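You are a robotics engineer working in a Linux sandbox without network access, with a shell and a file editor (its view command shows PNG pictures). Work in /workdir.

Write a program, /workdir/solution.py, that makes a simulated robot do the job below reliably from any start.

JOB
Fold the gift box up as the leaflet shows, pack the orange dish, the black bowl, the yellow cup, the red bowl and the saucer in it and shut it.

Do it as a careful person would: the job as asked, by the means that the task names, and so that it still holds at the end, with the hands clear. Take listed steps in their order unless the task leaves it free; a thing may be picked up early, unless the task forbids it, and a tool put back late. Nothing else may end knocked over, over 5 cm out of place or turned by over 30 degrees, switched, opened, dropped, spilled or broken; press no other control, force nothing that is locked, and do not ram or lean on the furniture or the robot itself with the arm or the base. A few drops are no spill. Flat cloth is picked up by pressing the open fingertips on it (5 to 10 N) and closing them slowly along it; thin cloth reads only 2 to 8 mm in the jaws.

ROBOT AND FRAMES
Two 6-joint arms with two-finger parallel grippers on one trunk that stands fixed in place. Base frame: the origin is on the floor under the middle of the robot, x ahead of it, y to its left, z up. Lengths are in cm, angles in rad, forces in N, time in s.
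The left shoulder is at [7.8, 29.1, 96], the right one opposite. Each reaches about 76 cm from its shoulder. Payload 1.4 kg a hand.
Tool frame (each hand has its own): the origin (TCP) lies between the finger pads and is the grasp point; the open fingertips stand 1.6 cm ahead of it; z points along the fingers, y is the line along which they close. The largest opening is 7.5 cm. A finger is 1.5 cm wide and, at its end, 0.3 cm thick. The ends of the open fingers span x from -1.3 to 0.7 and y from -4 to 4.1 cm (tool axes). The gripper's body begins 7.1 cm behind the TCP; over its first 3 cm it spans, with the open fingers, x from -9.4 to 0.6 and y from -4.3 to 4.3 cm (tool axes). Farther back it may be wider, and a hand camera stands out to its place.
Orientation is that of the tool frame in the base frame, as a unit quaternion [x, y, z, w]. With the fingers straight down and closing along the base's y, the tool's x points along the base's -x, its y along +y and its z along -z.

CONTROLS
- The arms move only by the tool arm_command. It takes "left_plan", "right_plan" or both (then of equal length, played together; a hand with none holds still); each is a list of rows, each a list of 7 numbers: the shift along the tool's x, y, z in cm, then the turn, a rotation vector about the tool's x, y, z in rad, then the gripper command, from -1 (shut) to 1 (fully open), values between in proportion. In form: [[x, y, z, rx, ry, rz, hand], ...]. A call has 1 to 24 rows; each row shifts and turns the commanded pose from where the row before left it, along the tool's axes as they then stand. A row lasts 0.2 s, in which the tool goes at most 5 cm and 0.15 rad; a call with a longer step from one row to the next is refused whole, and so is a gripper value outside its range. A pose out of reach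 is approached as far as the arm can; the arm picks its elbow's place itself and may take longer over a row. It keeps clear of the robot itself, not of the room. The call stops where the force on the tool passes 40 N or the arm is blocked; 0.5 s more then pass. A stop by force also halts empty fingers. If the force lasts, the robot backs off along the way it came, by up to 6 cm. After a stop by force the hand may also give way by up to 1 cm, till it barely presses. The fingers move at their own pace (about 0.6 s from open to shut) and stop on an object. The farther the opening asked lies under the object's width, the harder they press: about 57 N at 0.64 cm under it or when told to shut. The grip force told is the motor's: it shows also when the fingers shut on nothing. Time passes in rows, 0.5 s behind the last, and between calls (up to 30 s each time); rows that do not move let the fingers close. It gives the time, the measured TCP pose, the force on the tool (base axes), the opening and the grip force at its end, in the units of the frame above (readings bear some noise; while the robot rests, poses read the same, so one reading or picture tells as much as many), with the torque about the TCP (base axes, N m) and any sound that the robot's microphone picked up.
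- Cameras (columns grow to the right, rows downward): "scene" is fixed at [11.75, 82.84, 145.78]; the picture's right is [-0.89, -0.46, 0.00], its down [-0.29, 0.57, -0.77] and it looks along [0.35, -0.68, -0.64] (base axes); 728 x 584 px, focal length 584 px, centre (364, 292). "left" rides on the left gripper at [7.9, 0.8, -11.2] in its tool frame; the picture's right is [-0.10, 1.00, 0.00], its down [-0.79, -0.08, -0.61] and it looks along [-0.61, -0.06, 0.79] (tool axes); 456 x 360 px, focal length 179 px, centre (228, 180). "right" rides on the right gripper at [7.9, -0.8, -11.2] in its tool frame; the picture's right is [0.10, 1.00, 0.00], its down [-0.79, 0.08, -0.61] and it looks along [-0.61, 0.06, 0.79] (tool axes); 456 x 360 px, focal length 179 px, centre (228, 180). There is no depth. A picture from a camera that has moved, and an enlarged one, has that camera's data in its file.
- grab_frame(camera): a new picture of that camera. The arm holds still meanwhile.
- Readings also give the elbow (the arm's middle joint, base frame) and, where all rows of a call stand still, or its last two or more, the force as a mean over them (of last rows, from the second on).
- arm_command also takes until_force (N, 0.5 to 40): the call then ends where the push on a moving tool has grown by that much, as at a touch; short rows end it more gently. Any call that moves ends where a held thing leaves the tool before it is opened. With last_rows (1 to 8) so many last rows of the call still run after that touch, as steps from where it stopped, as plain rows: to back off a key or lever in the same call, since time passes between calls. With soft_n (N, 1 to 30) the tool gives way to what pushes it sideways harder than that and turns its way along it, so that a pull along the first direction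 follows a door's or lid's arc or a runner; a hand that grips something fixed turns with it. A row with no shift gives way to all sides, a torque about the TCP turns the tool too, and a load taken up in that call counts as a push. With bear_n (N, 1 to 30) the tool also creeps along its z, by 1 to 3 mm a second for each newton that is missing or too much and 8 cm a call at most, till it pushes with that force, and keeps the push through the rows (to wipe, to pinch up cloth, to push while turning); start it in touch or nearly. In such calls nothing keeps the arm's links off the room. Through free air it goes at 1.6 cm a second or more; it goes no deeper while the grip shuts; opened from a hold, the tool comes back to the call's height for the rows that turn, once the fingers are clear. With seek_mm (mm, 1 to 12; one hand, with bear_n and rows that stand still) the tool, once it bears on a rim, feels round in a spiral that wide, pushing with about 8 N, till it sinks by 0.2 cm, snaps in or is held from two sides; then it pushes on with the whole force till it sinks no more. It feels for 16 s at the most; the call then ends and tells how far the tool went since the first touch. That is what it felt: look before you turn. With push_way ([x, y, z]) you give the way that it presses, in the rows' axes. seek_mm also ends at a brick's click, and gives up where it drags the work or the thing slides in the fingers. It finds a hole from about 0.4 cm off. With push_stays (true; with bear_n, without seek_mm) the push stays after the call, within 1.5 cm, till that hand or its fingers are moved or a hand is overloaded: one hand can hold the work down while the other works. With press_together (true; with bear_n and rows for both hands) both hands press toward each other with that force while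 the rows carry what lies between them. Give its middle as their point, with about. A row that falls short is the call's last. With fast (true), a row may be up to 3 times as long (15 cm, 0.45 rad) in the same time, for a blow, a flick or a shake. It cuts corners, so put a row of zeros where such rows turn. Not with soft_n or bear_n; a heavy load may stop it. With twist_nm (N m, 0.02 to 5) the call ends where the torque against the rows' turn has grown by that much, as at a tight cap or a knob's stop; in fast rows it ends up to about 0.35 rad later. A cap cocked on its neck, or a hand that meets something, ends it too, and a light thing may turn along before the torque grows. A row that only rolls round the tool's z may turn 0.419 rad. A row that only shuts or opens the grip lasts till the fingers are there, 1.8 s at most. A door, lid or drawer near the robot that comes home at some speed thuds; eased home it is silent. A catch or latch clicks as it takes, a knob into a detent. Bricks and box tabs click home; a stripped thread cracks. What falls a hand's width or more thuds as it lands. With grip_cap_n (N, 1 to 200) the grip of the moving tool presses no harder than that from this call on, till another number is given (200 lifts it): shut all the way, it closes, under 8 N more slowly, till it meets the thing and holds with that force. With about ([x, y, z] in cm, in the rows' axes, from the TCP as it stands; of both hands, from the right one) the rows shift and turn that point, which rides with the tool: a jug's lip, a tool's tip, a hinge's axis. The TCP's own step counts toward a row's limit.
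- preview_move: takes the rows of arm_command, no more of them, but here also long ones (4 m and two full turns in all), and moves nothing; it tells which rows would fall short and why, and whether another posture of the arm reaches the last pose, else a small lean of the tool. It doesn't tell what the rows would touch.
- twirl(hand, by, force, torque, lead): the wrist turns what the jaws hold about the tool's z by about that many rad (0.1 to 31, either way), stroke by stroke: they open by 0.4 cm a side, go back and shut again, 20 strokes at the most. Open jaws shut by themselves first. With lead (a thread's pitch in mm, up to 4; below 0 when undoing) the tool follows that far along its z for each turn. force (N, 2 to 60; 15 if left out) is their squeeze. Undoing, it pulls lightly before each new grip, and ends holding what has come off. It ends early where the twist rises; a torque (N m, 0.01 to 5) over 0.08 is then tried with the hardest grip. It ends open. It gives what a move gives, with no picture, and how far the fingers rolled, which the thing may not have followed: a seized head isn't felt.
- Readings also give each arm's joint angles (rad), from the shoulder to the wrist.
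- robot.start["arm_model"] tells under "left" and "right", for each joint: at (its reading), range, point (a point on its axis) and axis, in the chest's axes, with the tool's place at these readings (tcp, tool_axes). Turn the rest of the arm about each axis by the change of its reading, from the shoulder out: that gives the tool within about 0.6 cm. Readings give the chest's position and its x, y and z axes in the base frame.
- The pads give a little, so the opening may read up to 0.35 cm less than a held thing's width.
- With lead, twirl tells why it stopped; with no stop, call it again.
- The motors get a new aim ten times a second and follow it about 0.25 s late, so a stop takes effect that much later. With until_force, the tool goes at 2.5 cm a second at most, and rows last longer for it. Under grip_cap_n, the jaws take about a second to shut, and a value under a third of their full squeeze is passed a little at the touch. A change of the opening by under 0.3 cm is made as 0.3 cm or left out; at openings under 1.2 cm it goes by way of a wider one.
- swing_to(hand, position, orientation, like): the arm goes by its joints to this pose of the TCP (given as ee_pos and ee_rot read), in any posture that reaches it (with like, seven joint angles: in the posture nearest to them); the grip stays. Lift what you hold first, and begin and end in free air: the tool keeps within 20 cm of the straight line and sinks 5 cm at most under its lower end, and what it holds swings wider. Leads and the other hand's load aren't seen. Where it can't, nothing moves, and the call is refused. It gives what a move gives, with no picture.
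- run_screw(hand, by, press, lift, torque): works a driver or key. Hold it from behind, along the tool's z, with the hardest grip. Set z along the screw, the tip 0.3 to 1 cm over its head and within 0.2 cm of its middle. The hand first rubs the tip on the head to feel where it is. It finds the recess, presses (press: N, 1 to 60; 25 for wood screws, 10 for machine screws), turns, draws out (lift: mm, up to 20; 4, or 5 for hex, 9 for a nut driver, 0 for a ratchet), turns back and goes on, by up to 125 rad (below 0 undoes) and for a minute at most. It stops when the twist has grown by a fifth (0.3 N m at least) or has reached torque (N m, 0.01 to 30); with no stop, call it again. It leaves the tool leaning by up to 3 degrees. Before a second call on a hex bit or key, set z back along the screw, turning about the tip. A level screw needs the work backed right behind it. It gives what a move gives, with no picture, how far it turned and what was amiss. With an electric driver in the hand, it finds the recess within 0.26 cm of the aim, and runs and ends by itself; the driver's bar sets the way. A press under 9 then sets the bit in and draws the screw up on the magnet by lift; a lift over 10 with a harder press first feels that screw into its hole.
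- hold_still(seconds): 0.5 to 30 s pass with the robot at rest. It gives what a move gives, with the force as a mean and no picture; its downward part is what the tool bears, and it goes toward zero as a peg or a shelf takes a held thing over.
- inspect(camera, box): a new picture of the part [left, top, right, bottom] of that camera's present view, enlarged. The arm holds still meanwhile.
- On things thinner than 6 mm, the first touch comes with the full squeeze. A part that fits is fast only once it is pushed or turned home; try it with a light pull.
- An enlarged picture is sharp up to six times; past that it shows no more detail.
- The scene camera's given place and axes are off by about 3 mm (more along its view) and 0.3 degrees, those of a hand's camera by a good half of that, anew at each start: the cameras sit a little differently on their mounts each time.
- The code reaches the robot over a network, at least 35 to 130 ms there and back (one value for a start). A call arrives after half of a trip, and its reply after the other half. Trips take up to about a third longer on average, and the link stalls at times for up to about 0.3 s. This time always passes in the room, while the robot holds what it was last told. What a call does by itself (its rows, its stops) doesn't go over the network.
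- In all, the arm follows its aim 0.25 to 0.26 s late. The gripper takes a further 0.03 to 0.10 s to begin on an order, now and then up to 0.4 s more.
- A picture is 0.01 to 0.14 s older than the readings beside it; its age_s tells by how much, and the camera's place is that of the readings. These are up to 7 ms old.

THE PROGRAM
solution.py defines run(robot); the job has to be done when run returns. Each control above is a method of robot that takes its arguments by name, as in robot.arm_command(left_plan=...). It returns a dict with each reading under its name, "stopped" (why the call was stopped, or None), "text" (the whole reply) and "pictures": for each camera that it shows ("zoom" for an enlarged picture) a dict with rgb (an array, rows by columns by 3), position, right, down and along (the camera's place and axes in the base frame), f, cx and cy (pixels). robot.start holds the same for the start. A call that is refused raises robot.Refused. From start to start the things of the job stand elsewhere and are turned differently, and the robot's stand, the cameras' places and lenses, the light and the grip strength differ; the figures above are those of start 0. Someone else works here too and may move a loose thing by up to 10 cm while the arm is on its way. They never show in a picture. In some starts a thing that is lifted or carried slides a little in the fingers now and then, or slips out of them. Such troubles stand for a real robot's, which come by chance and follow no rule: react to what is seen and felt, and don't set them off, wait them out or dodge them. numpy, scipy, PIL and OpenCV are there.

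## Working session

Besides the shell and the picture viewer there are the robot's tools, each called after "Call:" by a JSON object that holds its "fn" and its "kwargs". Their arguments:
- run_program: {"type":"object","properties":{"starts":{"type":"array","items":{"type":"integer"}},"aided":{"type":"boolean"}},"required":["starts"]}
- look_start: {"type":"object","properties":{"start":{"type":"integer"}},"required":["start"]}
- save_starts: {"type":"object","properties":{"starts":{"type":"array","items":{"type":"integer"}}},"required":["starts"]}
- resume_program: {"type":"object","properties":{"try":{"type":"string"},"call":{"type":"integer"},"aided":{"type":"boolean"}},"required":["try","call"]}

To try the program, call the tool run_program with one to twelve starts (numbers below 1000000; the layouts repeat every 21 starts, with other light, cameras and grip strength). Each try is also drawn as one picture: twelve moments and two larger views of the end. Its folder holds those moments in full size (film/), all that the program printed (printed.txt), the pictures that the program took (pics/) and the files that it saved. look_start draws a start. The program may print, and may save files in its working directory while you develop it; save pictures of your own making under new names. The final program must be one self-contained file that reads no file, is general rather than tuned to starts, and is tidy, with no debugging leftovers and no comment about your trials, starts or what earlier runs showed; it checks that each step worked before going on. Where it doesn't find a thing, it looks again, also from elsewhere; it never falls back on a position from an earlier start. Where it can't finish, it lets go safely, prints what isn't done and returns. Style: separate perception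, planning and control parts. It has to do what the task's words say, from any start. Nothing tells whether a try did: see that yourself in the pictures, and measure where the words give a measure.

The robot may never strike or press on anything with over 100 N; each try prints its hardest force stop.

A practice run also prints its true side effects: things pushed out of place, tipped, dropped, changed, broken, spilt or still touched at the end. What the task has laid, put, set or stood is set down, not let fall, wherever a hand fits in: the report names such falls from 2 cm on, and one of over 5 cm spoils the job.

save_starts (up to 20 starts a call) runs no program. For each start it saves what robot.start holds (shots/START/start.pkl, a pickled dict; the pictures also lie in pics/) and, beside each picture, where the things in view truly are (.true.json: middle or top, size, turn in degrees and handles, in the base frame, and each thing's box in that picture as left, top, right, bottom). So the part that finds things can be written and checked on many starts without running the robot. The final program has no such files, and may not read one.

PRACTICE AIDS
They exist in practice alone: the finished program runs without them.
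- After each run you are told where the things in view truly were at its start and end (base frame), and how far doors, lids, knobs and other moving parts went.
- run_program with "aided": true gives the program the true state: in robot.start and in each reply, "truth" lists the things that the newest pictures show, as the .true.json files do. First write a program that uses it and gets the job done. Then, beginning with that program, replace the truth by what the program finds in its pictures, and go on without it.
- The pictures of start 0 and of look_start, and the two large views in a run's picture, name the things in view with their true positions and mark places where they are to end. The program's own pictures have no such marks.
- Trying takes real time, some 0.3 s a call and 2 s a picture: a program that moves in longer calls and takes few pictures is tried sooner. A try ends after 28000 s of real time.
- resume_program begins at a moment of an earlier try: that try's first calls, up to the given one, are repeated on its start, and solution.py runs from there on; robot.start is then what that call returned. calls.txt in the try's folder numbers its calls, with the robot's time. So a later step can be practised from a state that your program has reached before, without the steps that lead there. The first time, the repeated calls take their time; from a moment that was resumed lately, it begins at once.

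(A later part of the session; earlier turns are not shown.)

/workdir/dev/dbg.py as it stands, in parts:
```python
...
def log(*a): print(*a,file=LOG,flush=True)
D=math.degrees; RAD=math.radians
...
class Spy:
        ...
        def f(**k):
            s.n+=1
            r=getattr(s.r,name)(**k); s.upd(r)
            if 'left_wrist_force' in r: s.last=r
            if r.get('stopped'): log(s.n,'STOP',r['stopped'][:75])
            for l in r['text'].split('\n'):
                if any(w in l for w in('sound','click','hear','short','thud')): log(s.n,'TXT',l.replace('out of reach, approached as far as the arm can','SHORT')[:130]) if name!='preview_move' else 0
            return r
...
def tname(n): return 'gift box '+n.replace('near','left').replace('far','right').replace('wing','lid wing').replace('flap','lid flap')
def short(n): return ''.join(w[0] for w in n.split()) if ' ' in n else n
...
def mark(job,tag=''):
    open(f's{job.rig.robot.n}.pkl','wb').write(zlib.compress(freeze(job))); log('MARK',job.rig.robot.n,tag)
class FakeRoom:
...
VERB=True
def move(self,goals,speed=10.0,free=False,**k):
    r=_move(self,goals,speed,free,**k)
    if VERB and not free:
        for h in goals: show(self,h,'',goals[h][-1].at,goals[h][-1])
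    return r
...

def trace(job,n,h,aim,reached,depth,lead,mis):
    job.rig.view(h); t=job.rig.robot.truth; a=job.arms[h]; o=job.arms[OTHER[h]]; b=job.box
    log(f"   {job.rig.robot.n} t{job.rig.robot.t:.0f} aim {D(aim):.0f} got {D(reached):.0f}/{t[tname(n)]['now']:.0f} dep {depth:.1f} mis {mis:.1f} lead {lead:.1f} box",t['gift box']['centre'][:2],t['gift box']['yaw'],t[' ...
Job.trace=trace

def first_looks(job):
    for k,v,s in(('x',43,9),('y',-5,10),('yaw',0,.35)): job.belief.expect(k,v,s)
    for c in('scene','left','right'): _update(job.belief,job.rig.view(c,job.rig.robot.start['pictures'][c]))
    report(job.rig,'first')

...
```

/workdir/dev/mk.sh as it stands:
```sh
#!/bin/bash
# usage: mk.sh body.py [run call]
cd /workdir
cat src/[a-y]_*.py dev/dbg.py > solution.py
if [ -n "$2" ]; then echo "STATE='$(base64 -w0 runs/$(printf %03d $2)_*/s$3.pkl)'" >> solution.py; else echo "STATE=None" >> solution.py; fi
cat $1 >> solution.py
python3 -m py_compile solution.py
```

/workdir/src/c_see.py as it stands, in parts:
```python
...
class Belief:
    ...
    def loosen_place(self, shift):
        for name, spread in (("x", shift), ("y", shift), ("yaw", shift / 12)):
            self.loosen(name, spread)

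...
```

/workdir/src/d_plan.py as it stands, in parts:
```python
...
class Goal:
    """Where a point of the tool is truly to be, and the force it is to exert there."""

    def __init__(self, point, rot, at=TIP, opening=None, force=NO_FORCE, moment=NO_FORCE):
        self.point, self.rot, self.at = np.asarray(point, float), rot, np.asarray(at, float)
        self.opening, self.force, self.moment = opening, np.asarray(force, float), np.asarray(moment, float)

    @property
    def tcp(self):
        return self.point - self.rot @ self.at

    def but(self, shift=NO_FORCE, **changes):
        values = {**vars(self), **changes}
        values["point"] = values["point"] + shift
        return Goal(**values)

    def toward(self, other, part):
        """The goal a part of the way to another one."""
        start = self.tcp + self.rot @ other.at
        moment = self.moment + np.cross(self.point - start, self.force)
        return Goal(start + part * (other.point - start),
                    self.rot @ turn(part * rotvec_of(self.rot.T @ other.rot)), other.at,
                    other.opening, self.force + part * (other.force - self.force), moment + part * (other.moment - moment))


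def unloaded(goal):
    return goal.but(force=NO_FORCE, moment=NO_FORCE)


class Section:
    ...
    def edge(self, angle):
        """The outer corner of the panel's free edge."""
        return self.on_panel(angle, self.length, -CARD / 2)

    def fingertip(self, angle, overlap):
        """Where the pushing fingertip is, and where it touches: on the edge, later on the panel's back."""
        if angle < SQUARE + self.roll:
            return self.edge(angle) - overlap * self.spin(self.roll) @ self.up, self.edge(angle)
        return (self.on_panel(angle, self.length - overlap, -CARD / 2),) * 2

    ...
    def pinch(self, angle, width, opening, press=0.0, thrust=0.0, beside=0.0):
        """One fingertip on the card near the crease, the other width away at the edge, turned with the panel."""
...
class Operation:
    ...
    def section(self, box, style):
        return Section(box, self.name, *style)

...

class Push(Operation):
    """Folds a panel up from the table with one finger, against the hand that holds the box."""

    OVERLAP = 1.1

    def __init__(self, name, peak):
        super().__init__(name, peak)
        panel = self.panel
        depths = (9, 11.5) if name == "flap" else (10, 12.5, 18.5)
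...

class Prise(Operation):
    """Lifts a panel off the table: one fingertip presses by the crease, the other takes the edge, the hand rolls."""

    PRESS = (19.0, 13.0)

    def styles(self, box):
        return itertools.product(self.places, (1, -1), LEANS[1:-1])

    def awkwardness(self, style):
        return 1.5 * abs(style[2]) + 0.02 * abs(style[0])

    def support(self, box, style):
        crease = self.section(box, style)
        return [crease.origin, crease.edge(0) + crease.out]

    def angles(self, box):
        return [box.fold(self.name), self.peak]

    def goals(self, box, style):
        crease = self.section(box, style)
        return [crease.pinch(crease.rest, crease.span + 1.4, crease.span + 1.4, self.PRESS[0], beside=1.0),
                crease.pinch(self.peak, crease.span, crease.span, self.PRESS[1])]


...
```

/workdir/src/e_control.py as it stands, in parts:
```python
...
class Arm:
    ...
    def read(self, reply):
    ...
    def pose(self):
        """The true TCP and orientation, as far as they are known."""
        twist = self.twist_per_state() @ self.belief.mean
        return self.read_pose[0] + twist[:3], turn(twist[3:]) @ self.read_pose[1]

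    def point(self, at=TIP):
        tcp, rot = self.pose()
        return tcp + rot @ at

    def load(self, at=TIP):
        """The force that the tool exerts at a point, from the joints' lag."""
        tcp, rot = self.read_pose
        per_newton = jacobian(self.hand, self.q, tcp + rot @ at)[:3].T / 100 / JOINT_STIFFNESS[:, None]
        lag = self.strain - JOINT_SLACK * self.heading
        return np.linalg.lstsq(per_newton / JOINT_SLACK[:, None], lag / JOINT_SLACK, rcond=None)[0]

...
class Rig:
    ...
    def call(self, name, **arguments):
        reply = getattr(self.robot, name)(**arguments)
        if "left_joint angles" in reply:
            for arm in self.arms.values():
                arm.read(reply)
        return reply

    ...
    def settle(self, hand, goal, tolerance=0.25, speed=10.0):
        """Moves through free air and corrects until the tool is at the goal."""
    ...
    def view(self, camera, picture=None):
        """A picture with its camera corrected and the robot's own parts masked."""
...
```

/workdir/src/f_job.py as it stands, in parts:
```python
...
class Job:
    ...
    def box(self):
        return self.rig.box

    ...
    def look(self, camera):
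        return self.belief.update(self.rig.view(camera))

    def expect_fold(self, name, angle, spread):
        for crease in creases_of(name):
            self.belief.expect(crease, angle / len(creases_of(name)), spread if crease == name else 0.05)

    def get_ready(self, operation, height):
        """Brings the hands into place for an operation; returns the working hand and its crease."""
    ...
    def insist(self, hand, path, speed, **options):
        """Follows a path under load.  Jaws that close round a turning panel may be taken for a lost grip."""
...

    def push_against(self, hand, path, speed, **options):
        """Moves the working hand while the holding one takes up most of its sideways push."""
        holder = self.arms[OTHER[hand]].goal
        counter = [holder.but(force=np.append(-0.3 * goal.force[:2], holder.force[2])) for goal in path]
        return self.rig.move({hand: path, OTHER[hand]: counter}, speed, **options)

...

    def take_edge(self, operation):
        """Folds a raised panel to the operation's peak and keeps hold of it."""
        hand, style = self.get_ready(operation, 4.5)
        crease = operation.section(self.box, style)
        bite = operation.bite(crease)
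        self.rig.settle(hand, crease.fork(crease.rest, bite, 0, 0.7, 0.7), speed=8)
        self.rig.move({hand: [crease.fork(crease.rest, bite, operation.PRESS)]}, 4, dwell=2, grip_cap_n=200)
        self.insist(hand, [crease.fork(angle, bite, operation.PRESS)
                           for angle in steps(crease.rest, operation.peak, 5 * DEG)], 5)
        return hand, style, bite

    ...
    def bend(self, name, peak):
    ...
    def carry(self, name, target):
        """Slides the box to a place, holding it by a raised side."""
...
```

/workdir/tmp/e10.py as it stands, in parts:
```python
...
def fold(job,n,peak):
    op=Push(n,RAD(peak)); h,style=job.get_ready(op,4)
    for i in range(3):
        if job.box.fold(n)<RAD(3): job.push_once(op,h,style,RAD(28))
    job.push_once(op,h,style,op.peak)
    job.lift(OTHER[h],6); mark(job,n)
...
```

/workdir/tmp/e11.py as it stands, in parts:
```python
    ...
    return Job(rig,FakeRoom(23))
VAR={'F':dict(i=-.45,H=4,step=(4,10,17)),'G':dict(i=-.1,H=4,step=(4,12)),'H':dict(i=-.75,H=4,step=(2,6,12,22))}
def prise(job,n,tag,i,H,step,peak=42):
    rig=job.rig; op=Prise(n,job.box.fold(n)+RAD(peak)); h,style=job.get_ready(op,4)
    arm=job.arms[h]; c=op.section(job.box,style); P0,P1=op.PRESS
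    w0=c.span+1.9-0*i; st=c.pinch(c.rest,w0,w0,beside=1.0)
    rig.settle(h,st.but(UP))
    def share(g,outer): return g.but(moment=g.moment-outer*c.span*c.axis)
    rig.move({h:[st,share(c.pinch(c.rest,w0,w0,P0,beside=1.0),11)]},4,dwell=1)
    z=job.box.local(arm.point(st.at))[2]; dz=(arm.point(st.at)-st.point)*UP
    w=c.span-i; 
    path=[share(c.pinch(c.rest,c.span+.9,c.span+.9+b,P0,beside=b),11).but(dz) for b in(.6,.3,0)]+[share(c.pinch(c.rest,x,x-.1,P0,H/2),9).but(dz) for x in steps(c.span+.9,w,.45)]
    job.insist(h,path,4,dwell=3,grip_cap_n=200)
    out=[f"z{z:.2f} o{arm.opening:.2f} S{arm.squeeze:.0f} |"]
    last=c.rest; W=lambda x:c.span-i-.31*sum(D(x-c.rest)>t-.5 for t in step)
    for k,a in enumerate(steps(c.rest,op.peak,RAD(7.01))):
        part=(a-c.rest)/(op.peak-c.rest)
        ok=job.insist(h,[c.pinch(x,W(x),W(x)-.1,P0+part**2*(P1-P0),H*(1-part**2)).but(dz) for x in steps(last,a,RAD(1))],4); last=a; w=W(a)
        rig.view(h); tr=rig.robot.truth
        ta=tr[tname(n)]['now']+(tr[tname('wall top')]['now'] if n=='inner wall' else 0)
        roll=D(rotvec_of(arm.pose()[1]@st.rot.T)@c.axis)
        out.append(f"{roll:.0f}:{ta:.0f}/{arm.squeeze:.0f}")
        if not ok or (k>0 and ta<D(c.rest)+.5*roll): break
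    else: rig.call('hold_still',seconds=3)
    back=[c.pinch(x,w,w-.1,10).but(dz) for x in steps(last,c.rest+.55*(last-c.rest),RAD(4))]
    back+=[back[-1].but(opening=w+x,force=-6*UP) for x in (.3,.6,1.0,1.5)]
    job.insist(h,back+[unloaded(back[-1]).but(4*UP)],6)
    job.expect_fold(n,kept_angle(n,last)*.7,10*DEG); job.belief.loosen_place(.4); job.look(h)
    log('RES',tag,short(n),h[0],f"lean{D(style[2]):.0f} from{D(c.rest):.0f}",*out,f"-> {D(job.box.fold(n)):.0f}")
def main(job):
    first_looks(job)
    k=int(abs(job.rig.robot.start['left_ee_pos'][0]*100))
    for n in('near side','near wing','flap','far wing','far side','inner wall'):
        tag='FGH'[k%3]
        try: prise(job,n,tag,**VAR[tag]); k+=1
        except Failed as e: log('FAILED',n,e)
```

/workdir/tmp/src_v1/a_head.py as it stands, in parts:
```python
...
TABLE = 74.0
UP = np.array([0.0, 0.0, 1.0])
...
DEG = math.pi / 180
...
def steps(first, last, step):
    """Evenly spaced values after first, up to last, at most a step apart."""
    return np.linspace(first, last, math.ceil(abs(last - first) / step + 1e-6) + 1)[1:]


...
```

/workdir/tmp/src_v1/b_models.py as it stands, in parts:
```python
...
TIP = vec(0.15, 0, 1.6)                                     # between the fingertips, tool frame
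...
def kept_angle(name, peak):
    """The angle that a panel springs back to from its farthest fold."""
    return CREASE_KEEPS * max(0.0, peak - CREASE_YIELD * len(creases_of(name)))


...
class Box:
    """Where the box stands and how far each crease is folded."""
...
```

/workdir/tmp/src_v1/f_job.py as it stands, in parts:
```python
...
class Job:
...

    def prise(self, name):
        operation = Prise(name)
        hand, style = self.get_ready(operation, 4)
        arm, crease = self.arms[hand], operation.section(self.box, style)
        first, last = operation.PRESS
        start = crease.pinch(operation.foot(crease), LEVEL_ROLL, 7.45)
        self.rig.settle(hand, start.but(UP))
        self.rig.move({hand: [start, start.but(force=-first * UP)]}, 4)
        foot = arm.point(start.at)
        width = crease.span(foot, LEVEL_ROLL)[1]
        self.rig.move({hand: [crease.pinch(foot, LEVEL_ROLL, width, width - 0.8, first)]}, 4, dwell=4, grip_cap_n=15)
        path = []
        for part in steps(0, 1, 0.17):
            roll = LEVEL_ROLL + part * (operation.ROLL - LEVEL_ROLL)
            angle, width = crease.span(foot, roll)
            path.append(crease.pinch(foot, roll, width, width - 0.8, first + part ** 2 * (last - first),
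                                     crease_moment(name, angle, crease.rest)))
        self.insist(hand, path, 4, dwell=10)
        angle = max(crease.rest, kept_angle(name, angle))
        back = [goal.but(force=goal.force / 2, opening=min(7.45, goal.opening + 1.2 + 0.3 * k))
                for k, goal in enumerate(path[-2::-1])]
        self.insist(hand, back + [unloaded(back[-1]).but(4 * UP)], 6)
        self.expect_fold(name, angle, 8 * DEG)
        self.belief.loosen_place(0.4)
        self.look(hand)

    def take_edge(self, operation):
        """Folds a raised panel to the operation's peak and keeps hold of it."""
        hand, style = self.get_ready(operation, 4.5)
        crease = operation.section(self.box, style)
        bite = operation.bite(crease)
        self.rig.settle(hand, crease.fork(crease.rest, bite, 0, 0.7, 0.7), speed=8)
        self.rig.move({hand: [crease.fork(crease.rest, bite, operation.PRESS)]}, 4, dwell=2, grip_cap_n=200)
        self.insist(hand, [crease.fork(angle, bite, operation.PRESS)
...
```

Call:
{"fn": "run_program", "kwargs": {"starts": [2,23,16], "aided": true}}

```text
start 2: the program ran to its end; ended at 135 s after 81 calls; force stops 1, the hardest at 40 N; side effects: none; picture: runs/034_start2/film.png
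truly, at the start (base frame, cm): gift box middle [39.8, -2.5, 74.1], turned -11.0 degrees; orange dish middle [46.9, -36.1, 74.9], turned -170.0 degrees; gift box inside top [39.8, -2.3, 74.3], turned -11.0 degrees; black bowl middle [63.8, -36.8, 75.0], turned 124.0 degrees; yellow cup middle [27.1, -25.5, 75.1], turned 179.0 degrees; red bowl middle [28.5, 29.6, 75.0], turned -149.0 degrees; saucer middle [35.8, 41.3, 74.8], turned -178.0 degrees; gift box left front ear middle [27.2, -11.5, 74.1], turned to -0.0 degrees (shut 90.0, open 0.0); gift box wall top middle [37.1, -16.3, 74.1], turned to -0.0 degrees (shut 90.0, open 0.0); gift box inner wall middle [36.6, -19.1, 74.1], turned to -0.0 degrees (shut 90.0, open 0.0); gift box front wall middle [37.7, -13.5, 74.1], turned to -0.0 degrees (shut 90.0, open 0.0); gift box left back ear middle [31.4, 10.6, 74.1], turned to 0.0 degrees (shut 90.0, open 0.0); gift box left side middle [29.3, -0.4, 74.1], turned to -0.0 degrees (shut 90.0, open 0.0); gift box back wall middle [42.0, 8.6, 74.1], turned to -0.0 degrees (shut 90.0, open 0.0); gift box left lid wing middle [34.6, 21.2, 74.1], turned to 0.0 degrees (shut 90.0, open 0.0); gift box right front ear middle [48.2, -15.5, 74.1], turned to -0.0 degrees (shut 90.0, open 0.0)
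truly, at the end (base frame, cm): gift box middle [39.9, -2.3, 74.2], turned -11.0 degrees; orange dish middle [46.9, -36.1, 74.9], turned -170.0 degrees; gift box inside top [40.0, -2.1, 74.3], turned -11.0 degrees; black bowl middle [63.8, -36.8, 75.0], turned 124.0 degrees; yellow cup middle [27.1, -25.5, 75.1], turned 179.0 degrees; red bowl middle [28.5, 29.6, 75.0], turned -149.0 degrees; saucer middle [35.8, 41.3, 74.8], turned -178.0 degrees; gift box inner wall middle [36.7, -18.9, 74.4], turned to 6.7 degrees (shut 90.0, open 0.0); gift box wall top middle [37.2, -16.2, 74.2], turned to 0.2 degrees (shut 90.0, open 0.0); gift box front wall middle [37.8, -13.3, 74.2], turned to -0.1 degrees (shut 90.0, open 0.0); gift box left front ear middle [27.3, -11.3, 74.2], turned to 0.1 degrees (shut 90.0, open 0.0); gift box right front ear middle [48.3, -15.4, 74.2], turned to 0.2 degrees (shut 90.0, open 0.0); gift box left side middle [29.4, -0.3, 74.2], turned to 0.1 degrees (shut 90.0, open 0.0); gift box right side middle [50.4, -4.4, 74.2], turned to 0.0 degrees (shut 90.0, open 0.0); gift box back wall middle [42.1, 8.7, 74.1], turned to 0.0 degrees (shut 90.0, open 0.0); gift box left back ear middle [31.6, 10.7, 74.2], turned to 0.2 degrees (shut 90.0, open 0.0)
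truly, parts that move: gift box left front ear turns from 90 (shut) to 0 (open) degrees: -0 at the start, -0 to 0.1 on the way, 0.1 at the end; gift box wall top turns from 90 (shut) to 0 (open) degrees: -0 at the start, -0.1 to 11.4 on the way, 0.2 at the end; gift box inner wall turns from 90 (shut) to 0 (open) degrees: -0 at the start, -0.4 to 23.6 on the way, 6.7 at the end; gift box front wall turns from 90 (shut) to 0 (open) degrees: -0 at the start, -0.2 to 0.3 on the way, -0.1 at the end; gift box left back ear turns from 90 (shut) to 0 (open) degrees: 0 at the start, 0 to 0.3 on the way, 0.2 at the end; gift box left side turns from 90 (shut) to 0 (open) degrees: -0 at the start, -0 to 6.4 on the way, 0.1 at the end; gift box back wall turns from 90 (shut) to 0 (open) degrees: -0 at the start, -0.1 to 0.1 on the way, 0 at the end; gift box left lid wing turns from 90 (shut) to 0 (open) degrees: 0 at the start, 0 to 4.8 on the way, 0.8 at the end

start 23: the program ran to its end; ended at 166 s after 99 calls; force stops 0; side effects: none; picture: runs/034_start23/film.png
truly, at the start (base frame, cm): gift box middle [39.8, -2.5, 74.1], turned -11.0 degrees; orange dish middle [46.9, -36.1, 74.9], turned -170.0 degrees; gift box inside top [39.8, -2.3, 74.3], turned -11.0 degrees; black bowl middle [63.8, -36.8, 75.0], turned 124.0 degrees; yellow cup middle [27.1, -25.5, 75.1], turned 179.0 degrees; red bowl middle [28.5, 29.6, 75.0], turned -149.0 degrees; saucer middle [35.8, 41.3, 74.8], turned -178.0 degrees; gift box left side middle [29.3, -0.4, 74.1], turned to -0.0 degrees (shut 90.0, open 0.0); gift box left back ear middle [31.4, 10.6, 74.1], turned to 0.0 degrees (shut 90.0, open 0.0); gift box back wall middle [42.0, 8.6, 74.1],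 turned to -0.0 degrees (shut 90.0, open 0.0); gift box left front ear middle [27.2, -11.5, 74.1], turned to -0.0 degrees (shut 90.0, open 0.0); gift box left lid wing middle [34.6, 21.2, 74.1], turned to 0.0 degrees (shut 90.0, open 0.0); gift box front wall middle [37.7, -13.5, 74.1], turned to -0.0 degrees (shut 90.0, open 0.0); gift box lid middle [44.0, 19.1, 74.1], turned to 0.0 degrees (shut 90.0, open 0.0); gift box wall top middle [37.1, -16.3, 74.1], turned to -0.0 degrees (shut 90.0, open 0.0); gift box right side middle [50.3, -4.5, 74.1], turned to -0.0 degrees (shut 90.0, open 0.0)
truly, at the end (base frame, cm): gift box middle [39.6, -2.4, 74.2], turned -11.0 degrees; orange dish middle [46.9, -36.1, 74.9], turned -170.0 degrees; gift box inside top [39.7, -2.3, 74.3], turned -11.0 degrees; black bowl middle [63.8, -36.8, 75.0], turned 124.0 degrees; yellow cup middle [27.1, -25.5, 75.1], turned 179.0 degrees; red bowl middle [28.5, 29.6, 75.0], turned -149.0 degrees; saucer middle [35.8, 41.3, 74.8], turned -178.0 degrees; gift box inner wall middle [36.4, -19.0, 74.8], turned to 14.1 degrees (shut 90.0, open 0.0); gift box wall top middle [37.0, -16.3, 74.2], turned to 0.5 degrees (shut 90.0, open 0.0); gift box front wall middle [37.5, -13.5, 74.2], turned to -0.1 degrees (shut 90.0, open 0.0); gift box left front ear middle [27.0, -11.5, 74.2], turned to 0.2 degrees (shut 90.0, open 0.0); gift box right front ear middle [48.0, -15.5, 74.2], turned to 0.2 degrees (shut 90.0, open 0.0); gift box left side middle [29.1, -0.4, 74.2], turned to 0.1 degrees (shut 90.0, open 0.0); gift box right side middle [50.2, -4.5, 74.2], turned to 0.1 degrees (shut 90.0, open 0.0); gift box back wall middle [41.8, 8.6, 74.1], turned to 0.0 degrees (shut 90.0, open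 0.0); gift box left back ear middle [31.2, 10.6, 74.2], turned to 0.1 degrees (shut 90.0, open 0.0)
truly, parts that move: gift box left side turns from 90 (shut) to 0 (open) degrees: -0 at the start, -0 to 0.1 on the way, 0.1 at the end; gift box left back ear turns from 90 (shut) to 0 (open) degrees: 0 at the start, 0 to 0.1 on the way, 0.1 at the end; gift box back wall turns from 90 (shut) to 0 (open) degrees: -0 at the start, -0.3 to 0.1 on the way, 0 at the end; gift box left front ear turns from 90 (shut) to 0 (open) degrees: -0 at the start, -0 to 0.2 on the way, 0.2 at the end; gift box left lid wing turns from 90 (shut) to 0 (open) degrees: 0 at the start, 0 to 7.5 on the way, 0.8 at the end; gift box front wall turns from 90 (shut) to 0 (open) degrees: -0 at the start, -0.2 to 0.2 on the way, -0.1 at the end; gift box lid turns from 90 (shut) to 0 (open) degrees: 0 at the start, 0 to 0.3 on the way, 0 at the end; gift box wall top turns from 90 (shut) to 0 (open) degrees: -0 at the start, -0 to 12.1 on the way, 0.5 at the end

start 16: the program ran to its end; ended at 157 s after 102 calls; force stops 2, the hardest at 40 N; side effects: none; picture: runs/034_start16/film.png
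truly, at the start (base frame, cm): gift box middle [41.8, -14.6, 74.1], turned -4.0 degrees; orange dish middle [28.5, -40.2, 74.9], turned -94.0 degrees; gift box inside top [41.8, -14.5, 74.3], turned -4.0 degrees; black bowl middle [37.1, -46.5, 75.0], turned -145.0 degrees; yellow cup middle [53.4, -38.6, 75.1], turned 91.0 degrees; red bowl middle [23.5, 6.7, 75.0], turned -155.0 degrees; saucer middle [53.0, 27.8, 74.8], turned 16.0 degrees; gift box left back ear middle [31.8, -2.8, 74.1], turned to 0.0 degrees (shut 90.0, open 0.0); gift box left lid wing middle [33.5, 8.2, 74.1], turned to 0.0 degrees (shut 90.0, open 0.0); gift box back wall middle [42.5, -3.4, 74.1], turned to -0.0 degrees (shut 90.0, open 0.0); gift box left side middle [31.1, -14.0, 74.1], turned to -0.0 degrees (shut 90.0, open 0.0); gift box left front ear middle [30.5, -25.2, 74.1], turned to -0.0 degrees (shut 90.0, open 0.0); gift box lid middle [43.2, 7.2, 74.1], turned to 0.0 degrees (shut 90.0, open 0.0); gift box wall top middle [41.0, -28.7, 74.1], turned to -0.0 degrees (shut 90.0, open 0.0); gift box front wall middle [41.1, -25.9, 74.1], turned to -0.0 degrees (shut 90.0, open 0.0); gift box inner wall middle [40.8, -31.6, 74.1], turned to -0.0 degrees (shut 90.0, open 0.0)
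truly, at the end (base frame, cm): gift box middle [41.6, -14.7, 74.2], turned -2.0 degrees; orange dish middle [28.5, -40.2, 74.9], turned -94.0 degrees; gift box inside top [41.6, -14.5, 74.3], turned -2.0 degrees; black bowl middle [37.1, -46.5, 75.0], turned -145.0 degrees; yellow cup middle [53.4, -38.6, 75.1], turned 91.0 degrees; red bowl middle [23.5, 6.7, 75.0], turned -155.0 degrees; saucer middle [53.0, 27.8, 74.8], turned 16.0 degrees; gift box inner wall middle [40.9, -31.6, 74.8], turned to 13.7 degrees (shut 90.0, open 0.0); gift box wall top middle [41.0, -28.8, 74.2], turned to 0.4 degrees (shut 90.0, open 0.0); gift box front wall middle [41.1, -25.9, 74.2], turned to -0.0 degrees (shut 90.0, open 0.0); gift box left front ear middle [30.6, -25.5, 74.9], turned to -0.1 degrees (shut 90.0, open 0.0); gift box right front ear middle [51.8, -26.4, 74.2], turned to 0.4 degrees (shut 90.0, open 0.0); gift box left side middle [31.0, -14.2, 74.9], turned to 16.7 degrees (shut 90.0, open 0.0); gift box right side middle [52.3, -15.1, 74.2], turned to 0.7 degrees (shut 90.0, open 0.0); gift box back wall middle [42.1, -3.5, 74.1], turned to 0.0 degrees (shut 90.0, open 0.0); gift box left back ear middle [31.5, -3.1, 74.9], turned to 0.1 degrees (shut 90.0, open 0.0)
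truly, parts that move: gift box left back ear turns from 90 (shut) to 0 (open) degrees: 0 at the start, 0 to 0.3 on the way, 0.1 at the end; gift box left lid wing turns from 90 (shut) to 0 (open) degrees: 0 at the start, 0 to 6.3 on the way, 1 at the end; gift box back wall turns from 90 (shut) to 0 (open) degrees: -0 at the start, -0.2 to 0.2 on the way, 0 at the end; gift box left side turns from 90 (shut) to 0 (open) degrees: -0 at the start, -0 to 39.2 on the way, 16.7 at the end; gift box left front ear turns from 90 (shut) to 0 (open) degrees: -0 at the start, -0.1 to -0 on the way, -0.1 at the end; gift box lid turns from 90 (shut) to 0 (open) degrees: 0 at the start, -0.1 to 0.1 on the way, 0.1 at the end; gift box wall top turns from 90 (shut) to 0 (open) degrees: -0 at the start, -0 to 12.1 on the way, 0.4 at the end; gift box front wall turns from 90 (shut) to 0 (open) degrees: -0 at the start, -0.2 to 0.6 on the way, -0 at the end
```

```bash
cd /workdir; grep -hE "RES|FAILED|STOP|TXT|Error" runs/034_*/log.txt | cut -c1-200
```

```text
20 STOP stopped in row 3 (right hand): the held thing left the tool; the commanded 
RES H ns r lean-10 from0 z0.40 o5.70 S0 | 6:6/15 13:12/7 20:19/6 27:25/15 34:32/15 41:39/15 -> 17
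28 STOP stopped in row 4 (right hand): the force on the tool passed its limit at 40
RES F nw r lean-30 from0 z0.42 o4.74 S6 | 5:6/15 13:1/0 -> 2
RES G flap l lean0 from0 z0.23 o4.38 S10 | 6:7/13 12:13/16 19:20/11 26:27/12 33:34/11 40:40/12 -> 18
RES H fw l lean0 from-0 z0.05 o5.07 S6 | 6:6/9 13:1/0 -> -1
77 STOP stopped in row 5 (right hand): the force on the tool passed its limit at 40
RES F fs r lean0 from-0 z0.36 o5.61 S10 | 2:1/0 -> -2
RES G iw r lean0 from0 z0.38 o5.73 S10 | 7:8/13 13:14/7 20:22/6 27:29/6 34:36/4 41:43/2 -> 14
RES H ns r lean-10 from-0 z0.28 o5.81 S2 | 5:6/11 13:0/0 -> 1
RES F nw l lean10 from0 z0.40 o4.83 S0 | 6:5/11 13:1/0 -> 1
RES G flap l lean0 from0 z0.35 o4.26 S2 | 5:6/13 11:0/0 -> 1
40 STOP stopped in row 4 (left hand): the force on the tool passed its limit at 40 
RES H fw l lean0 from-0 z0.23 o4.90 S0 | 6:0/0 12:0/0 -> 1
RES F fs r lean10 from-0 z0.37 o5.55 S6 | 7:7/4 14:0/0 -> -1
RES G iw r lean0 from0 z0.15 o5.74 S7 | 6:7/14 13:14/6 20:21/6 27:28/4 34:35/4 41:7/0 -> 7
RES H ns r lean-10 from0 z0.32 o5.89 S4 | 5:0/0 12:0/0 -> 2
RES F nw l lean0 from0 z0.31 o4.74 S8 | 6:8/15 13:1/0 -> 0
RES G flap l lean0 from0 z0.41 o4.32 S5 | 5:6/15 11:11/10 18:18/9 25:25/9 32:32/9 39:39/9 -> 19
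RES H fw l lean0 from-0 z0.40 o5.08 S6 | 6:6/8 13:12/5 20:0/0 -> 2
RES F fs r lean0 from-0 z0.20 o5.68 S9 | 7:7/6 13:13/6 20:0/0 -> -1
RES G iw r lean0 from0 z0.03 o5.70 S7 | 6:8/13 13:15/6 20:22/6 27:30/5 34:37/4 41:44/2 -> 14
```

```bash
cd /workdir; python3 - <<'P'
s=open('tmp/e11.py').read()
s=s.replace("VAR={'F':dict(i=-.45,H=4,step=(4,10,17)),'G':dict(i=-.1,H=4,step=(4,12)),'H':dict(i=-.75,H=4,step=(2,6,12,22))}",
"VAR={'F':dict(i=-.45,H=4,step=(4,10,17)),'G':dict(i=.2,H=4,step=(4,))}")
s=s.replace("tag='FGH'[k%3]","tag='FG'[k%2]")
s=s.replace("op.peak,RAD(7.01))","op.peak,RAD(2.01))").replace("peak=42","peak=22")
s=s.replace("""        out.append(f"{roll:.0f}:{ta:.0f}/{arm.squeeze:.0f}")""","""        out.append(f"\\n   {roll:.1f}:{ta:.1f} S{arm.squeeze:.0f} o{arm.opening:.2f} "+slip(RAD(ta)))""")
s=s.replace("    last=c.rest; W=","""    def slip(a):
        tip=arm.point(TIP+c.outer*arm.opening/2); ft=arm.point(TIP-c.outer*arm.opening/2); d=c.edge(a)-tip+dz; F=arm.load()
        return f"ov{-10*d@arm.pose()[1][:,2]:.1f} foot{(ft-c.origin)@c.out:.2f},{(ft-dz)[2]-TABLE:.2f} F{F@c.out:.0f},{F[2]:.0f}"
    out.append(slip(c.rest))
    last=c.rest; W=""")
s=s.replace("(k>0 and ta<D(c.rest)+.5*roll)","(k>1 and ta<D(c.rest)+.5*roll)")
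s=s.replace("part=(a-c.rest)/(op.peak-c.rest)","part=(a-c.rest)/RAD(42)")
s=s.replace(",'inner wall'):","):")
open('tmp/e12.py','w').write(s)
P
dev/mk.sh tmp/e12.py
```

```text
(no output)
```

Call:
{"fn": "run_program", "kwargs": {"starts": [23], "aided": true}}

```text
start 23: the program ran to its end; ended at 162 s after 145 calls; force stops 0; side effects: none; picture: runs/035_start23/film.png
truly, at the start (base frame, cm): gift box middle [39.8, -2.5, 74.1], turned -11.0 degrees; orange dish middle [46.9, -36.1, 74.9], turned -170.0 degrees; gift box inside top [39.8, -2.3, 74.3], turned -11.0 degrees; black bowl middle [63.8, -36.8, 75.0], turned 124.0 degrees; yellow cup middle [27.1, -25.5, 75.1], turned 179.0 degrees; red bowl middle [28.5, 29.6, 75.0], turned -149.0 degrees; saucer middle [35.8, 41.3, 74.8], turned -178.0 degrees; gift box left side middle [29.3, -0.4, 74.1], turned to -0.0 degrees (shut 90.0, open 0.0); gift box left back ear middle [31.4, 10.6, 74.1], turned to 0.0 degrees (shut 90.0, open 0.0); gift box back wall middle [42.0, 8.6, 74.1], turned to -0.0 degrees (shut 90.0, open 0.0); gift box left front ear middle [27.2, -11.5, 74.1], turned to -0.0 degrees (shut 90.0, open 0.0); gift box left lid wing middle [34.6, 21.2, 74.1], turned to 0.0 degrees (shut 90.0, open 0.0); gift box front wall middle [37.7, -13.5, 74.1], turned to -0.0 degrees (shut 90.0, open 0.0); gift box lid middle [44.0, 19.1, 74.1], turned to 0.0 degrees (shut 90.0, open 0.0); gift box wall top middle [37.1, -16.3, 74.1], turned to -0.0 degrees (shut 90.0, open 0.0); gift box right side middle [50.3, -4.5, 74.1], turned to -0.0 degrees (shut 90.0, open 0.0)
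truly, at the end (base frame, cm): gift box middle [39.6, -2.2, 74.2], turned -11.0 degrees; orange dish middle [46.9, -36.1, 74.9], turned -170.0 degrees; gift box inside top [39.6, -2.0, 74.3], turned -11.0 degrees; black bowl middle [63.8, -36.8, 75.0], turned 124.0 degrees; yellow cup middle [27.1, -25.5, 75.1], turned 179.0 degrees; red bowl middle [28.5, 29.6, 75.0], turned -149.0 degrees; saucer middle [35.8, 41.3, 74.8], turned -178.0 degrees; gift box right front ear middle [47.8, -15.3, 74.2], turned to 0.2 degrees (shut 90.0, open 0.0); gift box right side middle [50.1, -4.3, 74.2], turned to 0.1 degrees (shut 90.0, open 0.0); gift box front wall middle [37.3, -13.2, 74.2], turned to 0.4 degrees (shut 90.0, open 0.0); gift box wall top middle [36.8, -16.0, 74.2], turned to -0.0 degrees (shut 90.0, open 0.0); gift box inner wall middle [36.2, -18.8, 74.2], turned to -0.0 degrees (shut 90.0, open 0.0); gift box right back ear middle [52.3, 6.7, 74.2], turned to 0.3 degrees (shut 90.0, open 0.0); gift box back wall middle [41.8, 8.8, 74.2], turned to -0.0 degrees (shut 90.0, open 0.0); gift box left front ear middle [26.8, -11.1, 74.2], turned to 0.2 degrees (shut 90.0, open 0.0); gift box left side middle [29.1, 0.0, 74.2], turned to 0.3 degrees (shut 90.0, open 0.0)
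truly, parts that move: gift box left side turns from 90 (shut) to 0 (open) degrees: -0 at the start, -0 to 15.4 on the way, 0.3 at the end; gift box left back ear turns from 90 (shut) to 0 (open) degrees: 0 at the start, 0 to 0.1 on the way, 0.1 at the end; gift box back wall turns from 90 (shut) to 0 (open) degrees: -0 at the start, -0.2 to 0.1 on the way, -0 at the end; gift box left front ear turns from 90 (shut) to 0 (open) degrees: -0 at the start, -0 to 0.2 on the way, 0.2 at the end; gift box left lid wing turns from 90 (shut) to 0 (open) degrees: 0 at the start, 0 to 21.3 on the way, 7.3 at the end; gift box front wall turns from 90 (shut) to 0 (open) degrees: -0 at the start, -0 to 0.4 on the way, 0.4 at the end; gift box lid turns from 90 (shut) to 0 (open) degrees: 0 at the start, 0 to 0.2 on the way, 0.1 at the end; gift box wall top turns from 90 (shut) to 0 (open) degrees: -0 at the start, -0 to -0 on the way, -0 at the end
```

```bash
cd /workdir; grep -hE "RES|FAILED|STOP|TXT|Error|ov" runs/035_*/log.txt | cut -c1-200
```

```text
RES F ns l lean0 from0 z0.39 o5.66 S7 | ov0.2 foot-0.07,0.22 F-2,-18 
   1.9:2.3 S8 o5.63 ov0.2 foot-0.05,0.24 F-3,-20 
   3.9:4.1 S9 o5.31 ov0.3 foot0.17,0.21 F-2,-21 
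   5.7:6.0 S9 o5.31 ov0.3 foot0.20,0.23 F-2,-20 
   7.5:7.8 S8 o5.29 ov0.8 foot0.21,0.20 F-2,-19 
   9.5:9.7 S10 o5.11 ov0.6 foot0.38,0.23 F-2,-19 
   11.0:11.2 S10 o5.11 ov0.7 foot0.41,0.23 F-2,-17 
   13.6:13.7 S10 o5.08 ov0.9 foot0.45,0.23 F-2,-18 
   15.3:15.4 S9 o5.08 ov1.1 foot0.46,0.22 F-2,-15 
   17.3:0.1 S0 o4.53 ov-13.5 foot0.69,0.23 F-1,-16 -> -0
RES G nw l lean0 from0 z0.27 o4.07 S5 | ov-0.3 foot0.22,0.30 F-2,-21 
   0.8:3.0 S5 o4.05 ov1.2 foot0.25,0.25 F-3,-20 
   2.6:4.8 S15 o4.03 ov1.2 foot0.27,0.25 F-2,-22 
   3.8:5.9 S13 o3.98 ov1.5 foot0.35,0.22 F-2,-17 
   5.9:7.9 S12 o3.98 ov1.7 foot0.37,0.21 F-2,-18 
   8.1:9.9 S13 o3.98 ov1.7 foot0.43,0.21 F-2,-19 
   10.6:12.1 S12 o3.98 ov2.1 foot0.45,0.17 F-2,-18 
   12.4:13.9 S12 o3.98 ov2.3 foot0.46,0.17 F-2,-18 
   14.4:15.6 S13 o3.98 ov2.0 foot0.51,0.21 F-1,-17 
   16.7:17.7 S12 o3.98 ov2.5 foot0.55,0.17 F-1,-17 
   18.7:19.5 S12 o3.98 ov2.6 foot0.58,0.18 F-1,-16 
   20.5:21.3 S12 o3.98 ov2.8 foot0.59,0.18 F-1,-16 -> 8
RES F flap l lean0 from-0 z0.39 o4.60 S2 | ov0.3 foot-0.08,0.18 F-2,-19 
   0.7:1.0 S2 o4.60 ov0.0 foot-0.06,0.21 F-3,-17 
   2.1:2.5 S13 o4.55 ov0.7 foot-0.10,0.15 F-3,-18 
   4.5:5.3 S13 o4.53 ov0.6 foot-0.08,0.19 F-3,-16 
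   6.1:7.0 S12 o4.53 ov0.7 foot-0.08,0.18 F-3,-16 
   7.9:7.5 S4 o4.12 ov0.0 foot0.19,0.17 F-2,-16 
   10.2:9.8 S3 o4.09 ov-0.2 foot0.16,0.20 F-2,-16 
   12.0:11.5 S3 o4.09 ov-0.0 foot0.20,0.19 F-2,-16 
   14.2:13.8 S3 o4.09 ov-0.2 foot0.19,0.22 F-2,-14 
   15.3:14.7 S12 o3.93 ov-0.2 foot0.31,0.24 F-2,-13 
   17.4:16.9 S13 o3.93 ov-0.0 foot0.30,0.24 F-2,-14 
   19.0:18.6 S12 o3.93 ov-0.1 foot0.29,0.26 F-2,-13 -> 7
RES G fw l lean0 from-0 z0.24 o4.07 S1 | ov-0.2 foot0.51,0.28 F-2,-25 
   0.6:2.1 S2 o4.07 ov1.1 foot0.45,0.18 F-2,-24 
   2.3:3.8 S12 o3.91 ov0.8 foot0.64,0.22 F-2,-21 
   4.0:5.5 S12 o3.91 ov1.6 foot0.59,0.17 F-2,-23 
   5.9:7.4 S12 o3.91 ov1.6 foot0.59,0.18 F-2,-23 
   8.2:9.6 S12 o3.91 ov2.0 foot0.56,0.16 F-2,-20 
   9.8:11.2 S12 o3.89 ov2.1 foot0.61,0.17 F-1,-23 
   11.7:13.0 S12 o3.89 ov2.0 foot0.60,0.19 F-1,-23 
   14.2:15.3 S12 o3.89 ov2.2 foot0.65,0.19 F-1,-21 
   15.7:16.8 S12 o3.89 ov2.5 foot0.64,0.18 F-0,-23 
   18.1:19.0 S11 o3.89 ov2.2 foot0.67,0.22 F-0,-21 
   20.3:21.1 S11 o3.89 ov2.1 foot0.68,0.26 F-0,-20 -> 5
RES F fs r lean0 from-0 z0.12 o5.63 S7 | ov-0.6 foot-0.21,0.31 F-2,-19 
   1.8:2.7 S7 o5.63 ov0.2 foot-0.25,0.29 F-3,-14 
   3.6:4.3 S9 o5.31 ov-0.3 foot-0.04,0.31 F-2,-15 
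   5.4:6.1 S9 o5.29 ov-0.2 foot-0.02,0.31 F-2,-15 
   7.9:8.7 S8 o5.29 ov-0.6 foot0.01,0.35 F-3,-13 
   9.2:9.0 S7 o5.01 ov-1.2 foot0.21,0.35 F-2,-15 
   11.2:10.9 S6 o5.01 ov-1.4 foot0.25,0.38 F-2,-15 
   13.4:12.9 S6 o5.01 ov-1.5 foot0.24,0.38 F-2,-15 
   15.2:0.1 S0 o4.83 ov-14.6 foot0.28,0.42 F-2,-14 -> -3
```

```bash
cd /workdir; python3 - <<'P'
s=open('src/f_job.py').read()
a=s.index("    def push_against("); b=s.index("    def take_edge(")
new='''    def prise(self, name):
        """Lifts a flat panel by the friction of a fingertip on its edge."""
        operation = Prise(name, self.box.fold(name) + 42 * DEG)
        hand, style = self.get_ready(operation, 4)
        arm, crease = self.arms[hand], operation.section(self.box, style)
        landing = operation.landing(crease, 1.0)
        self.rig.settle(hand, unloaded(landing).but(UP))
        self.rig.move({hand: [unloaded(landing), landing]}, 4, dwell=1)
        error = (arm.point(landing.at) - landing.point) * UP
        width, angle = crease.span - 0.15, crease.rest + 3 * DEG
        path = [operation.landing(crease, gap) for gap in (0.7, 0.35, 0.0)]
        path += [operation.rolled(crease, a, width) for a in steps(crease.rest, angle, DEG)]
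        done = self.insist(hand, [goal.but(error) for goal in path], 4, grip_cap_n=200)
        for _ in range(3):
            if done and arm.squeeze < 9.5:
                width, angle = width - 0.31, angle + DEG
                done = self.insist(hand, [operation.rolled(crease, angle, width).but(error)], 4, dwell=1)
        while done and arm.squeeze > 1.5 and angle < operation.peak:
            angles = steps(angle, min(angle + 20 * DEG, operation.peak), DEG)
            done = self.insist(hand, [operation.rolled(crease, a, width).but(error) for a in angles], 4)
            angle = angles[-1]
        self.trace(name, hand, angle)
        if done and arm.squeeze > 1.5:
            self.rig.call("hold_still", seconds=3)
        rest = max(crease.rest, kept_angle(name, angle))
        path = [crease.pinch(a, width, arm.grip, 10).but(error) for a in steps(angle, rest + 5 * DEG, 4 * DEG)]
        path += [path[-1].but(opening=width + gap, force=-6 * UP) for gap in (0.3, 0.6, 1.0, 1.5)]
        self.insist(hand, path + [unloaded(path[-1]).but(4 * UP)], 6)
        self.expect_fold(name, 0.7 * rest, 10 * DEG)
        self.belief.loosen_place(0.4)
        self.look(hand)

'''
s=s[:a]+new+s[b:]
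open('src/f_job.py','w').write(s)
s=open('src/d_plan.py').read()
a=s.index("class Push(Operation)"); b=s.index("class Prise(Operation)")
open('tmp/push_op.py','w').write(s[a:b])
s=s[:a]+s[b:]
a=s.index("    def fingertip(self"); b=s.index("    @property\n    def span")
open('tmp/push_sec.py','w').write(s[a:b])
s=s[:a]+s[b:]
s=s.replace('''    PRESS = (19.0, 13.0)

''','''    PRESS, THRUST = 19.0, 4.0

''')
s=s.replace('''        return [crease.pinch(crease.rest, crease.span + 1.4, crease.span + 1.4, self.PRESS[0], beside=1.0),
                crease.pinch(self.peak, crease.span, crease.span, self.PRESS[1])]
''','''        return [self.landing(crease, 1.0), self.rolled(crease, self.peak, crease.span - 0.3)]

    def landing(self, crease, gap):
        """Both fingertips pressed down, the outer one on the table, a gap away from the edge."""
        width = crease.span + 1.6 * gap - 0.15
        goal = crease.pinch(crease.rest, width, width - 0.1, self.PRESS, (1 - gap) * self.THRUST / 2, gap)
        return goal.but(moment=goal.moment - self.PRESS / 2 * width * crease.axis)

    def rolled(self, crease, angle, width):
        eased = ((angle - crease.rest) / (42 * DEG)) ** 2
        return crease.pinch(angle, width, width - 0.1, self.PRESS - 6 * eased, self.THRUST * (1 - eased))
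''')
open('src/d_plan.py','w').write(s)
s=open('dev/dbg.py').read()
a=s.index("def trace(job"); b=s.index("Job.trace=trace")
s=s[:a]+'''def trace(job,n,h,aim):
    job.rig.view(h); t=job.rig.robot.truth; a=job.arms[h]
    log(f"   {job.rig.robot.n} {short(n)} aim {D(aim):.0f}/{t[tname(n)]['now']:.0f} S{a.squeeze:.0f} o{a.opening:.2f}")
'''+s[b:]
open('dev/dbg.py','w').write(s)
P
cat > tmp/e13.py <<'P'
CHEAT=True; VERB=False
def start(rig): return Job(rig,FakeRoom(23))
def up(job,n,least=15):
    for i in range(5):
        if job.box.fold(n)<RAD(least): job.prise(n)
def tryit(f,*a):
    try: f(*a)
    except Failed as e: log('FAILED',e)
def main(job):
    first_looks(job)
    up(job,'near side'); mark(job,'prised')
    job.carry('near side',Box(41,-13,RAD(16))); mark(job,'carried')
    job.bend('near side',RAD(147)); mark(job,'near')
    up(job,'far side'); job.bend('far side',RAD(90)); mark(job); job.bend('far side',RAD(147)); mark(job,'far')
    for n in('near front ear','far front ear','near back ear','far back ear'):
        tryit(job.swing,n,RAD(147)); mark(job,n)
P
dev/mk.sh tmp/e13.py
```

```text
(no output)
```

Call:
{"fn": "run_program", "kwargs": {"starts": [10,2], "aided": true}}

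```text
start 10: the program ran to its end; ended at 260 s after 107 calls; force stops 0; side effects: none; picture: runs/036_start10/film.png
truly, at the start (base frame, cm): gift box middle [40.1, -16.2, 74.1], turned 5.0 degrees; orange dish middle [41.8, -42.2, 74.9], turned -41.0 degrees; gift box inside top [40.1, -16.0, 74.3], turned 5.0 degrees; black bowl middle [30.1, -39.9, 75.0], turned -173.0 degrees; yellow cup middle [54.6, -53.0, 75.1], turned 9.0 degrees; red bowl middle [59.4, 13.5, 75.0], turned -95.0 degrees; saucer middle [48.7, 35.3, 74.8], turned -85.0 degrees; gift box lid flap middle [37.4, 15.9, 74.1], turned to 0.0 degrees (shut 90.0, open 0.0); gift box left front ear middle [30.4, -28.3, 74.1], turned to -0.0 degrees (shut 90.0, open 0.0); gift box left lid wing middle [28.6, 5.2, 74.1], turned to 0.0 degrees (shut 90.0, open 0.0); gift box lid middle [38.3, 5.7, 74.1], turned to 0.0 degrees (shut 90.0, open 0.0); gift box inner wall middle [41.5, -33.1, 74.1], turned to -0.0 degrees (shut 90.0, open 0.0); gift box right lid wing middle [47.9, 6.8, 74.1], turned to 0.0 degrees (shut 90.0, open 0.0); gift box wall top middle [41.3, -30.3, 74.1], turned to -0.0 degrees (shut 90.0, open 0.0); gift box front wall middle [41.0, -27.4, 74.1], turned to -0.0 degrees (shut 90.0, open 0.0)
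truly, at the end (base frame, cm): gift box middle [41.0, -13.2, 74.2], turned 16.0 degrees; orange dish middle [41.8, -42.2, 74.9], turned -41.0 degrees; gift box inside top [41.0, -13.0, 74.3], turned 16.0 degrees; black bowl middle [30.1, -39.9, 75.0], turned -173.0 degrees; yellow cup middle [54.6, -53.0, 75.1], turned 9.0 degrees; red bowl middle [59.4, 13.5, 75.0], turned -95.0 degrees; saucer middle [48.7, 35.3, 74.8], turned -85.0 degrees; gift box left back ear middle [33.2, -6.5, 77.0], turned to 85.2 degrees (shut 90.0, open 0.0); gift box lid middle [35.0, 7.9, 74.1], turned to 0.0 degrees (shut 90.0, open 0.0); gift box lid flap middle [32.2, 17.7, 74.2], turned to 0.1 degrees (shut 90.0, open 0.0); gift box back wall middle [37.9, -2.4, 74.2], turned to -0.0 degrees (shut 90.0, open 0.0); gift box left side middle [32.9, -15.5, 76.7], turned to 82.7 degrees (shut 90.0, open 0.0); gift box right lid wing middle [44.2, 10.9, 74.2], turned to 0.2 degrees (shut 90.0, open 0.0); gift box left lid wing middle [25.6, 5.5, 74.2], turned to 0.1 degrees (shut 90.0, open 0.0); gift box right back ear middle [46.5, -0.1, 76.6], turned to -8.4 degrees (shut 90.0, open 0.0); gift box right side middle [49.1, -10.9, 76.7], turned to 83.8 degrees (shut 90.0, open 0.0)
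truly, parts that move: gift box lid flap turns from 90 (shut) to 0 (open) degrees: 0 at the start, 0 to 0.1 on the way, 0.1 at the end; gift box left front ear turns from 90 (shut) to 0 (open) degrees: -0 at the start, -19.6 to 148.1 on the way, 85.5 at the end; gift box left lid wing turns from 90 (shut) to 0 (open) degrees: 0 at the start, 0 to 0.1 on the way, 0.1 at the end; gift box lid turns from 90 (shut) to 0 (open) degrees: 0 at the start, -0.4 to 0.9 on the way, 0 at the end; gift box inner wall turns from 90 (shut) to 0 (open) degrees: -0 at the start, -0.1 to -0 on the way, -0.1 at the end; gift box right lid wing turns from 90 (shut) to 0 (open) degrees: 0 at the start, 0 to 0.2 on the way, 0.2 at the end; gift box wall top turns from 90 (shut) to 0 (open) degrees: -0 at the start, -0 to -0 on the way, -0 at the end; gift box front wall turns from 90 (shut) to 0 (open) degrees: -0 at the start, -0 to 0.7 on the way, 0.4 at the end

start 2: the program ran to its end; ended at 51 s after 20 calls; force stops 0; side effects: market left side is still touched; picture: runs/036_start2/film.png
truly, at the start (base frame, cm): gift box middle [39.8, -2.5, 74.1], turned -11.0 degrees; orange dish middle [46.9, -36.1, 74.9], turned -170.0 degrees; gift box inside top [39.8, -2.3, 74.3], turned -11.0 degrees; black bowl middle [63.8, -36.8, 75.0], turned 124.0 degrees; yellow cup middle [27.1, -25.5, 75.1], turned 179.0 degrees; red bowl middle [28.5, 29.6, 75.0], turned -149.0 degrees; saucer middle [35.8, 41.3, 74.8], turned -178.0 degrees; gift box left front ear middle [27.2, -11.5, 74.1], turned to -0.0 degrees (shut 90.0, open 0.0); gift box wall top middle [37.1, -16.3, 74.1], turned to -0.0 degrees (shut 90.0, open 0.0); gift box inner wall middle [36.6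, -19.1, 74.1], turned to -0.0 degrees (shut 90.0, open 0.0); gift box front wall middle [37.7, -13.5, 74.1], turned to -0.0 degrees (shut 90.0, open 0.0); gift box left back ear middle [31.4, 10.6, 74.1], turned to 0.0 degrees (shut 90.0, open 0.0); gift box left side middle [29.3, -0.4, 74.1], turned to -0.0 degrees (shut 90.0, open 0.0); gift box back wall middle [42.0, 8.6, 74.1], turned to -0.0 degrees (shut 90.0, open 0.0); gift box left lid wing middle [34.6, 21.2, 74.1], turned to 0.0 degrees (shut 90.0, open 0.0); gift box right front ear middle [48.2, -15.5, 74.1], turned to -0.0 degrees (shut 90.0, open 0.0)
truly, at the end (base frame, cm): gift box middle [39.0, -2.6, 74.1], turned -12.0 degrees; orange dish middle [46.9, -36.1, 74.9], turned -170.0 degrees; gift box inside top [39.1, -2.5, 74.3], turned -12.0 degrees; black bowl middle [63.8, -36.8, 75.0], turned 124.0 degrees; yellow cup middle [27.1, -25.5, 75.1], turned 179.0 degrees; red bowl middle [28.5, 29.6, 75.0], turned -149.0 degrees; saucer middle [35.8, 41.3, 74.8], turned -178.0 degrees; gift box left side middle [31.1, -1.0, 76.7], turned to 90.8 degrees (shut 90.0, open 0.0); gift box left back ear middle [33.3, 10.0, 76.7], turned to 0.1 degrees (shut 90.0, open 0.0); gift box left front ear middle [28.8, -12.0, 76.7], turned to -0.0 degrees (shut 90.0, open 0.0); gift box back wall middle [41.3, 8.4, 74.1], turned to 0.0 degrees (shut 90.0, open 0.0); gift box front wall middle [36.8, -13.6, 74.2], turned to 0.4 degrees (shut 90.0, open 0.0); gift box wall top middle [36.2, -16.4, 74.2], turned to -0.1 degrees (shut 90.0, open 0.0); gift box right side middle [49.5, -4.8, 74.2], turned to 0.1 degrees (shut 90.0, open 0.0); gift box inner wall middle [35.6, -19.2, 74.2], turned to -0.1 degrees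 (shut 90.0, open 0.0); gift box right back ear middle [51.8, 6.2, 74.2], turned to 0.2 degrees (shut 90.0, open 0.0)
truly, parts that move: gift box left front ear turns from 90 (shut) to 0 (open) degrees: -0 at the start, -0 to -0 on the way, -0 at the end; gift box wall top turns from 90 (shut) to 0 (open) degrees: -0 at the start, -0.1 to -0 on the way, -0.1 at the end; gift box inner wall turns from 90 (shut) to 0 (open) degrees: -0 at the start, -0.1 to -0 on the way, -0.1 at the end; gift box front wall turns from 90 (shut) to 0 (open) degrees: -0 at the start, -0 to 0.6 on the way, 0.4 at the end; gift box left back ear turns from 90 (shut) to 0 (open) degrees: 0 at the start, 0 to 0.1 on the way, 0.1 at the end; gift box left side turns from 90 (shut) to 0 (open) degrees: -0 at the start, -0 to 90.8 on the way, 90.8 at the end; gift box back wall turns from 90 (shut) to 0 (open) degrees: -0 at the start, -0 to 0.1 on the way, 0 at the end; gift box left lid wing turns from 90 (shut) to 0 (open) degrees: 0 at the start, 0 to 0 on the way, 0 at the end
```

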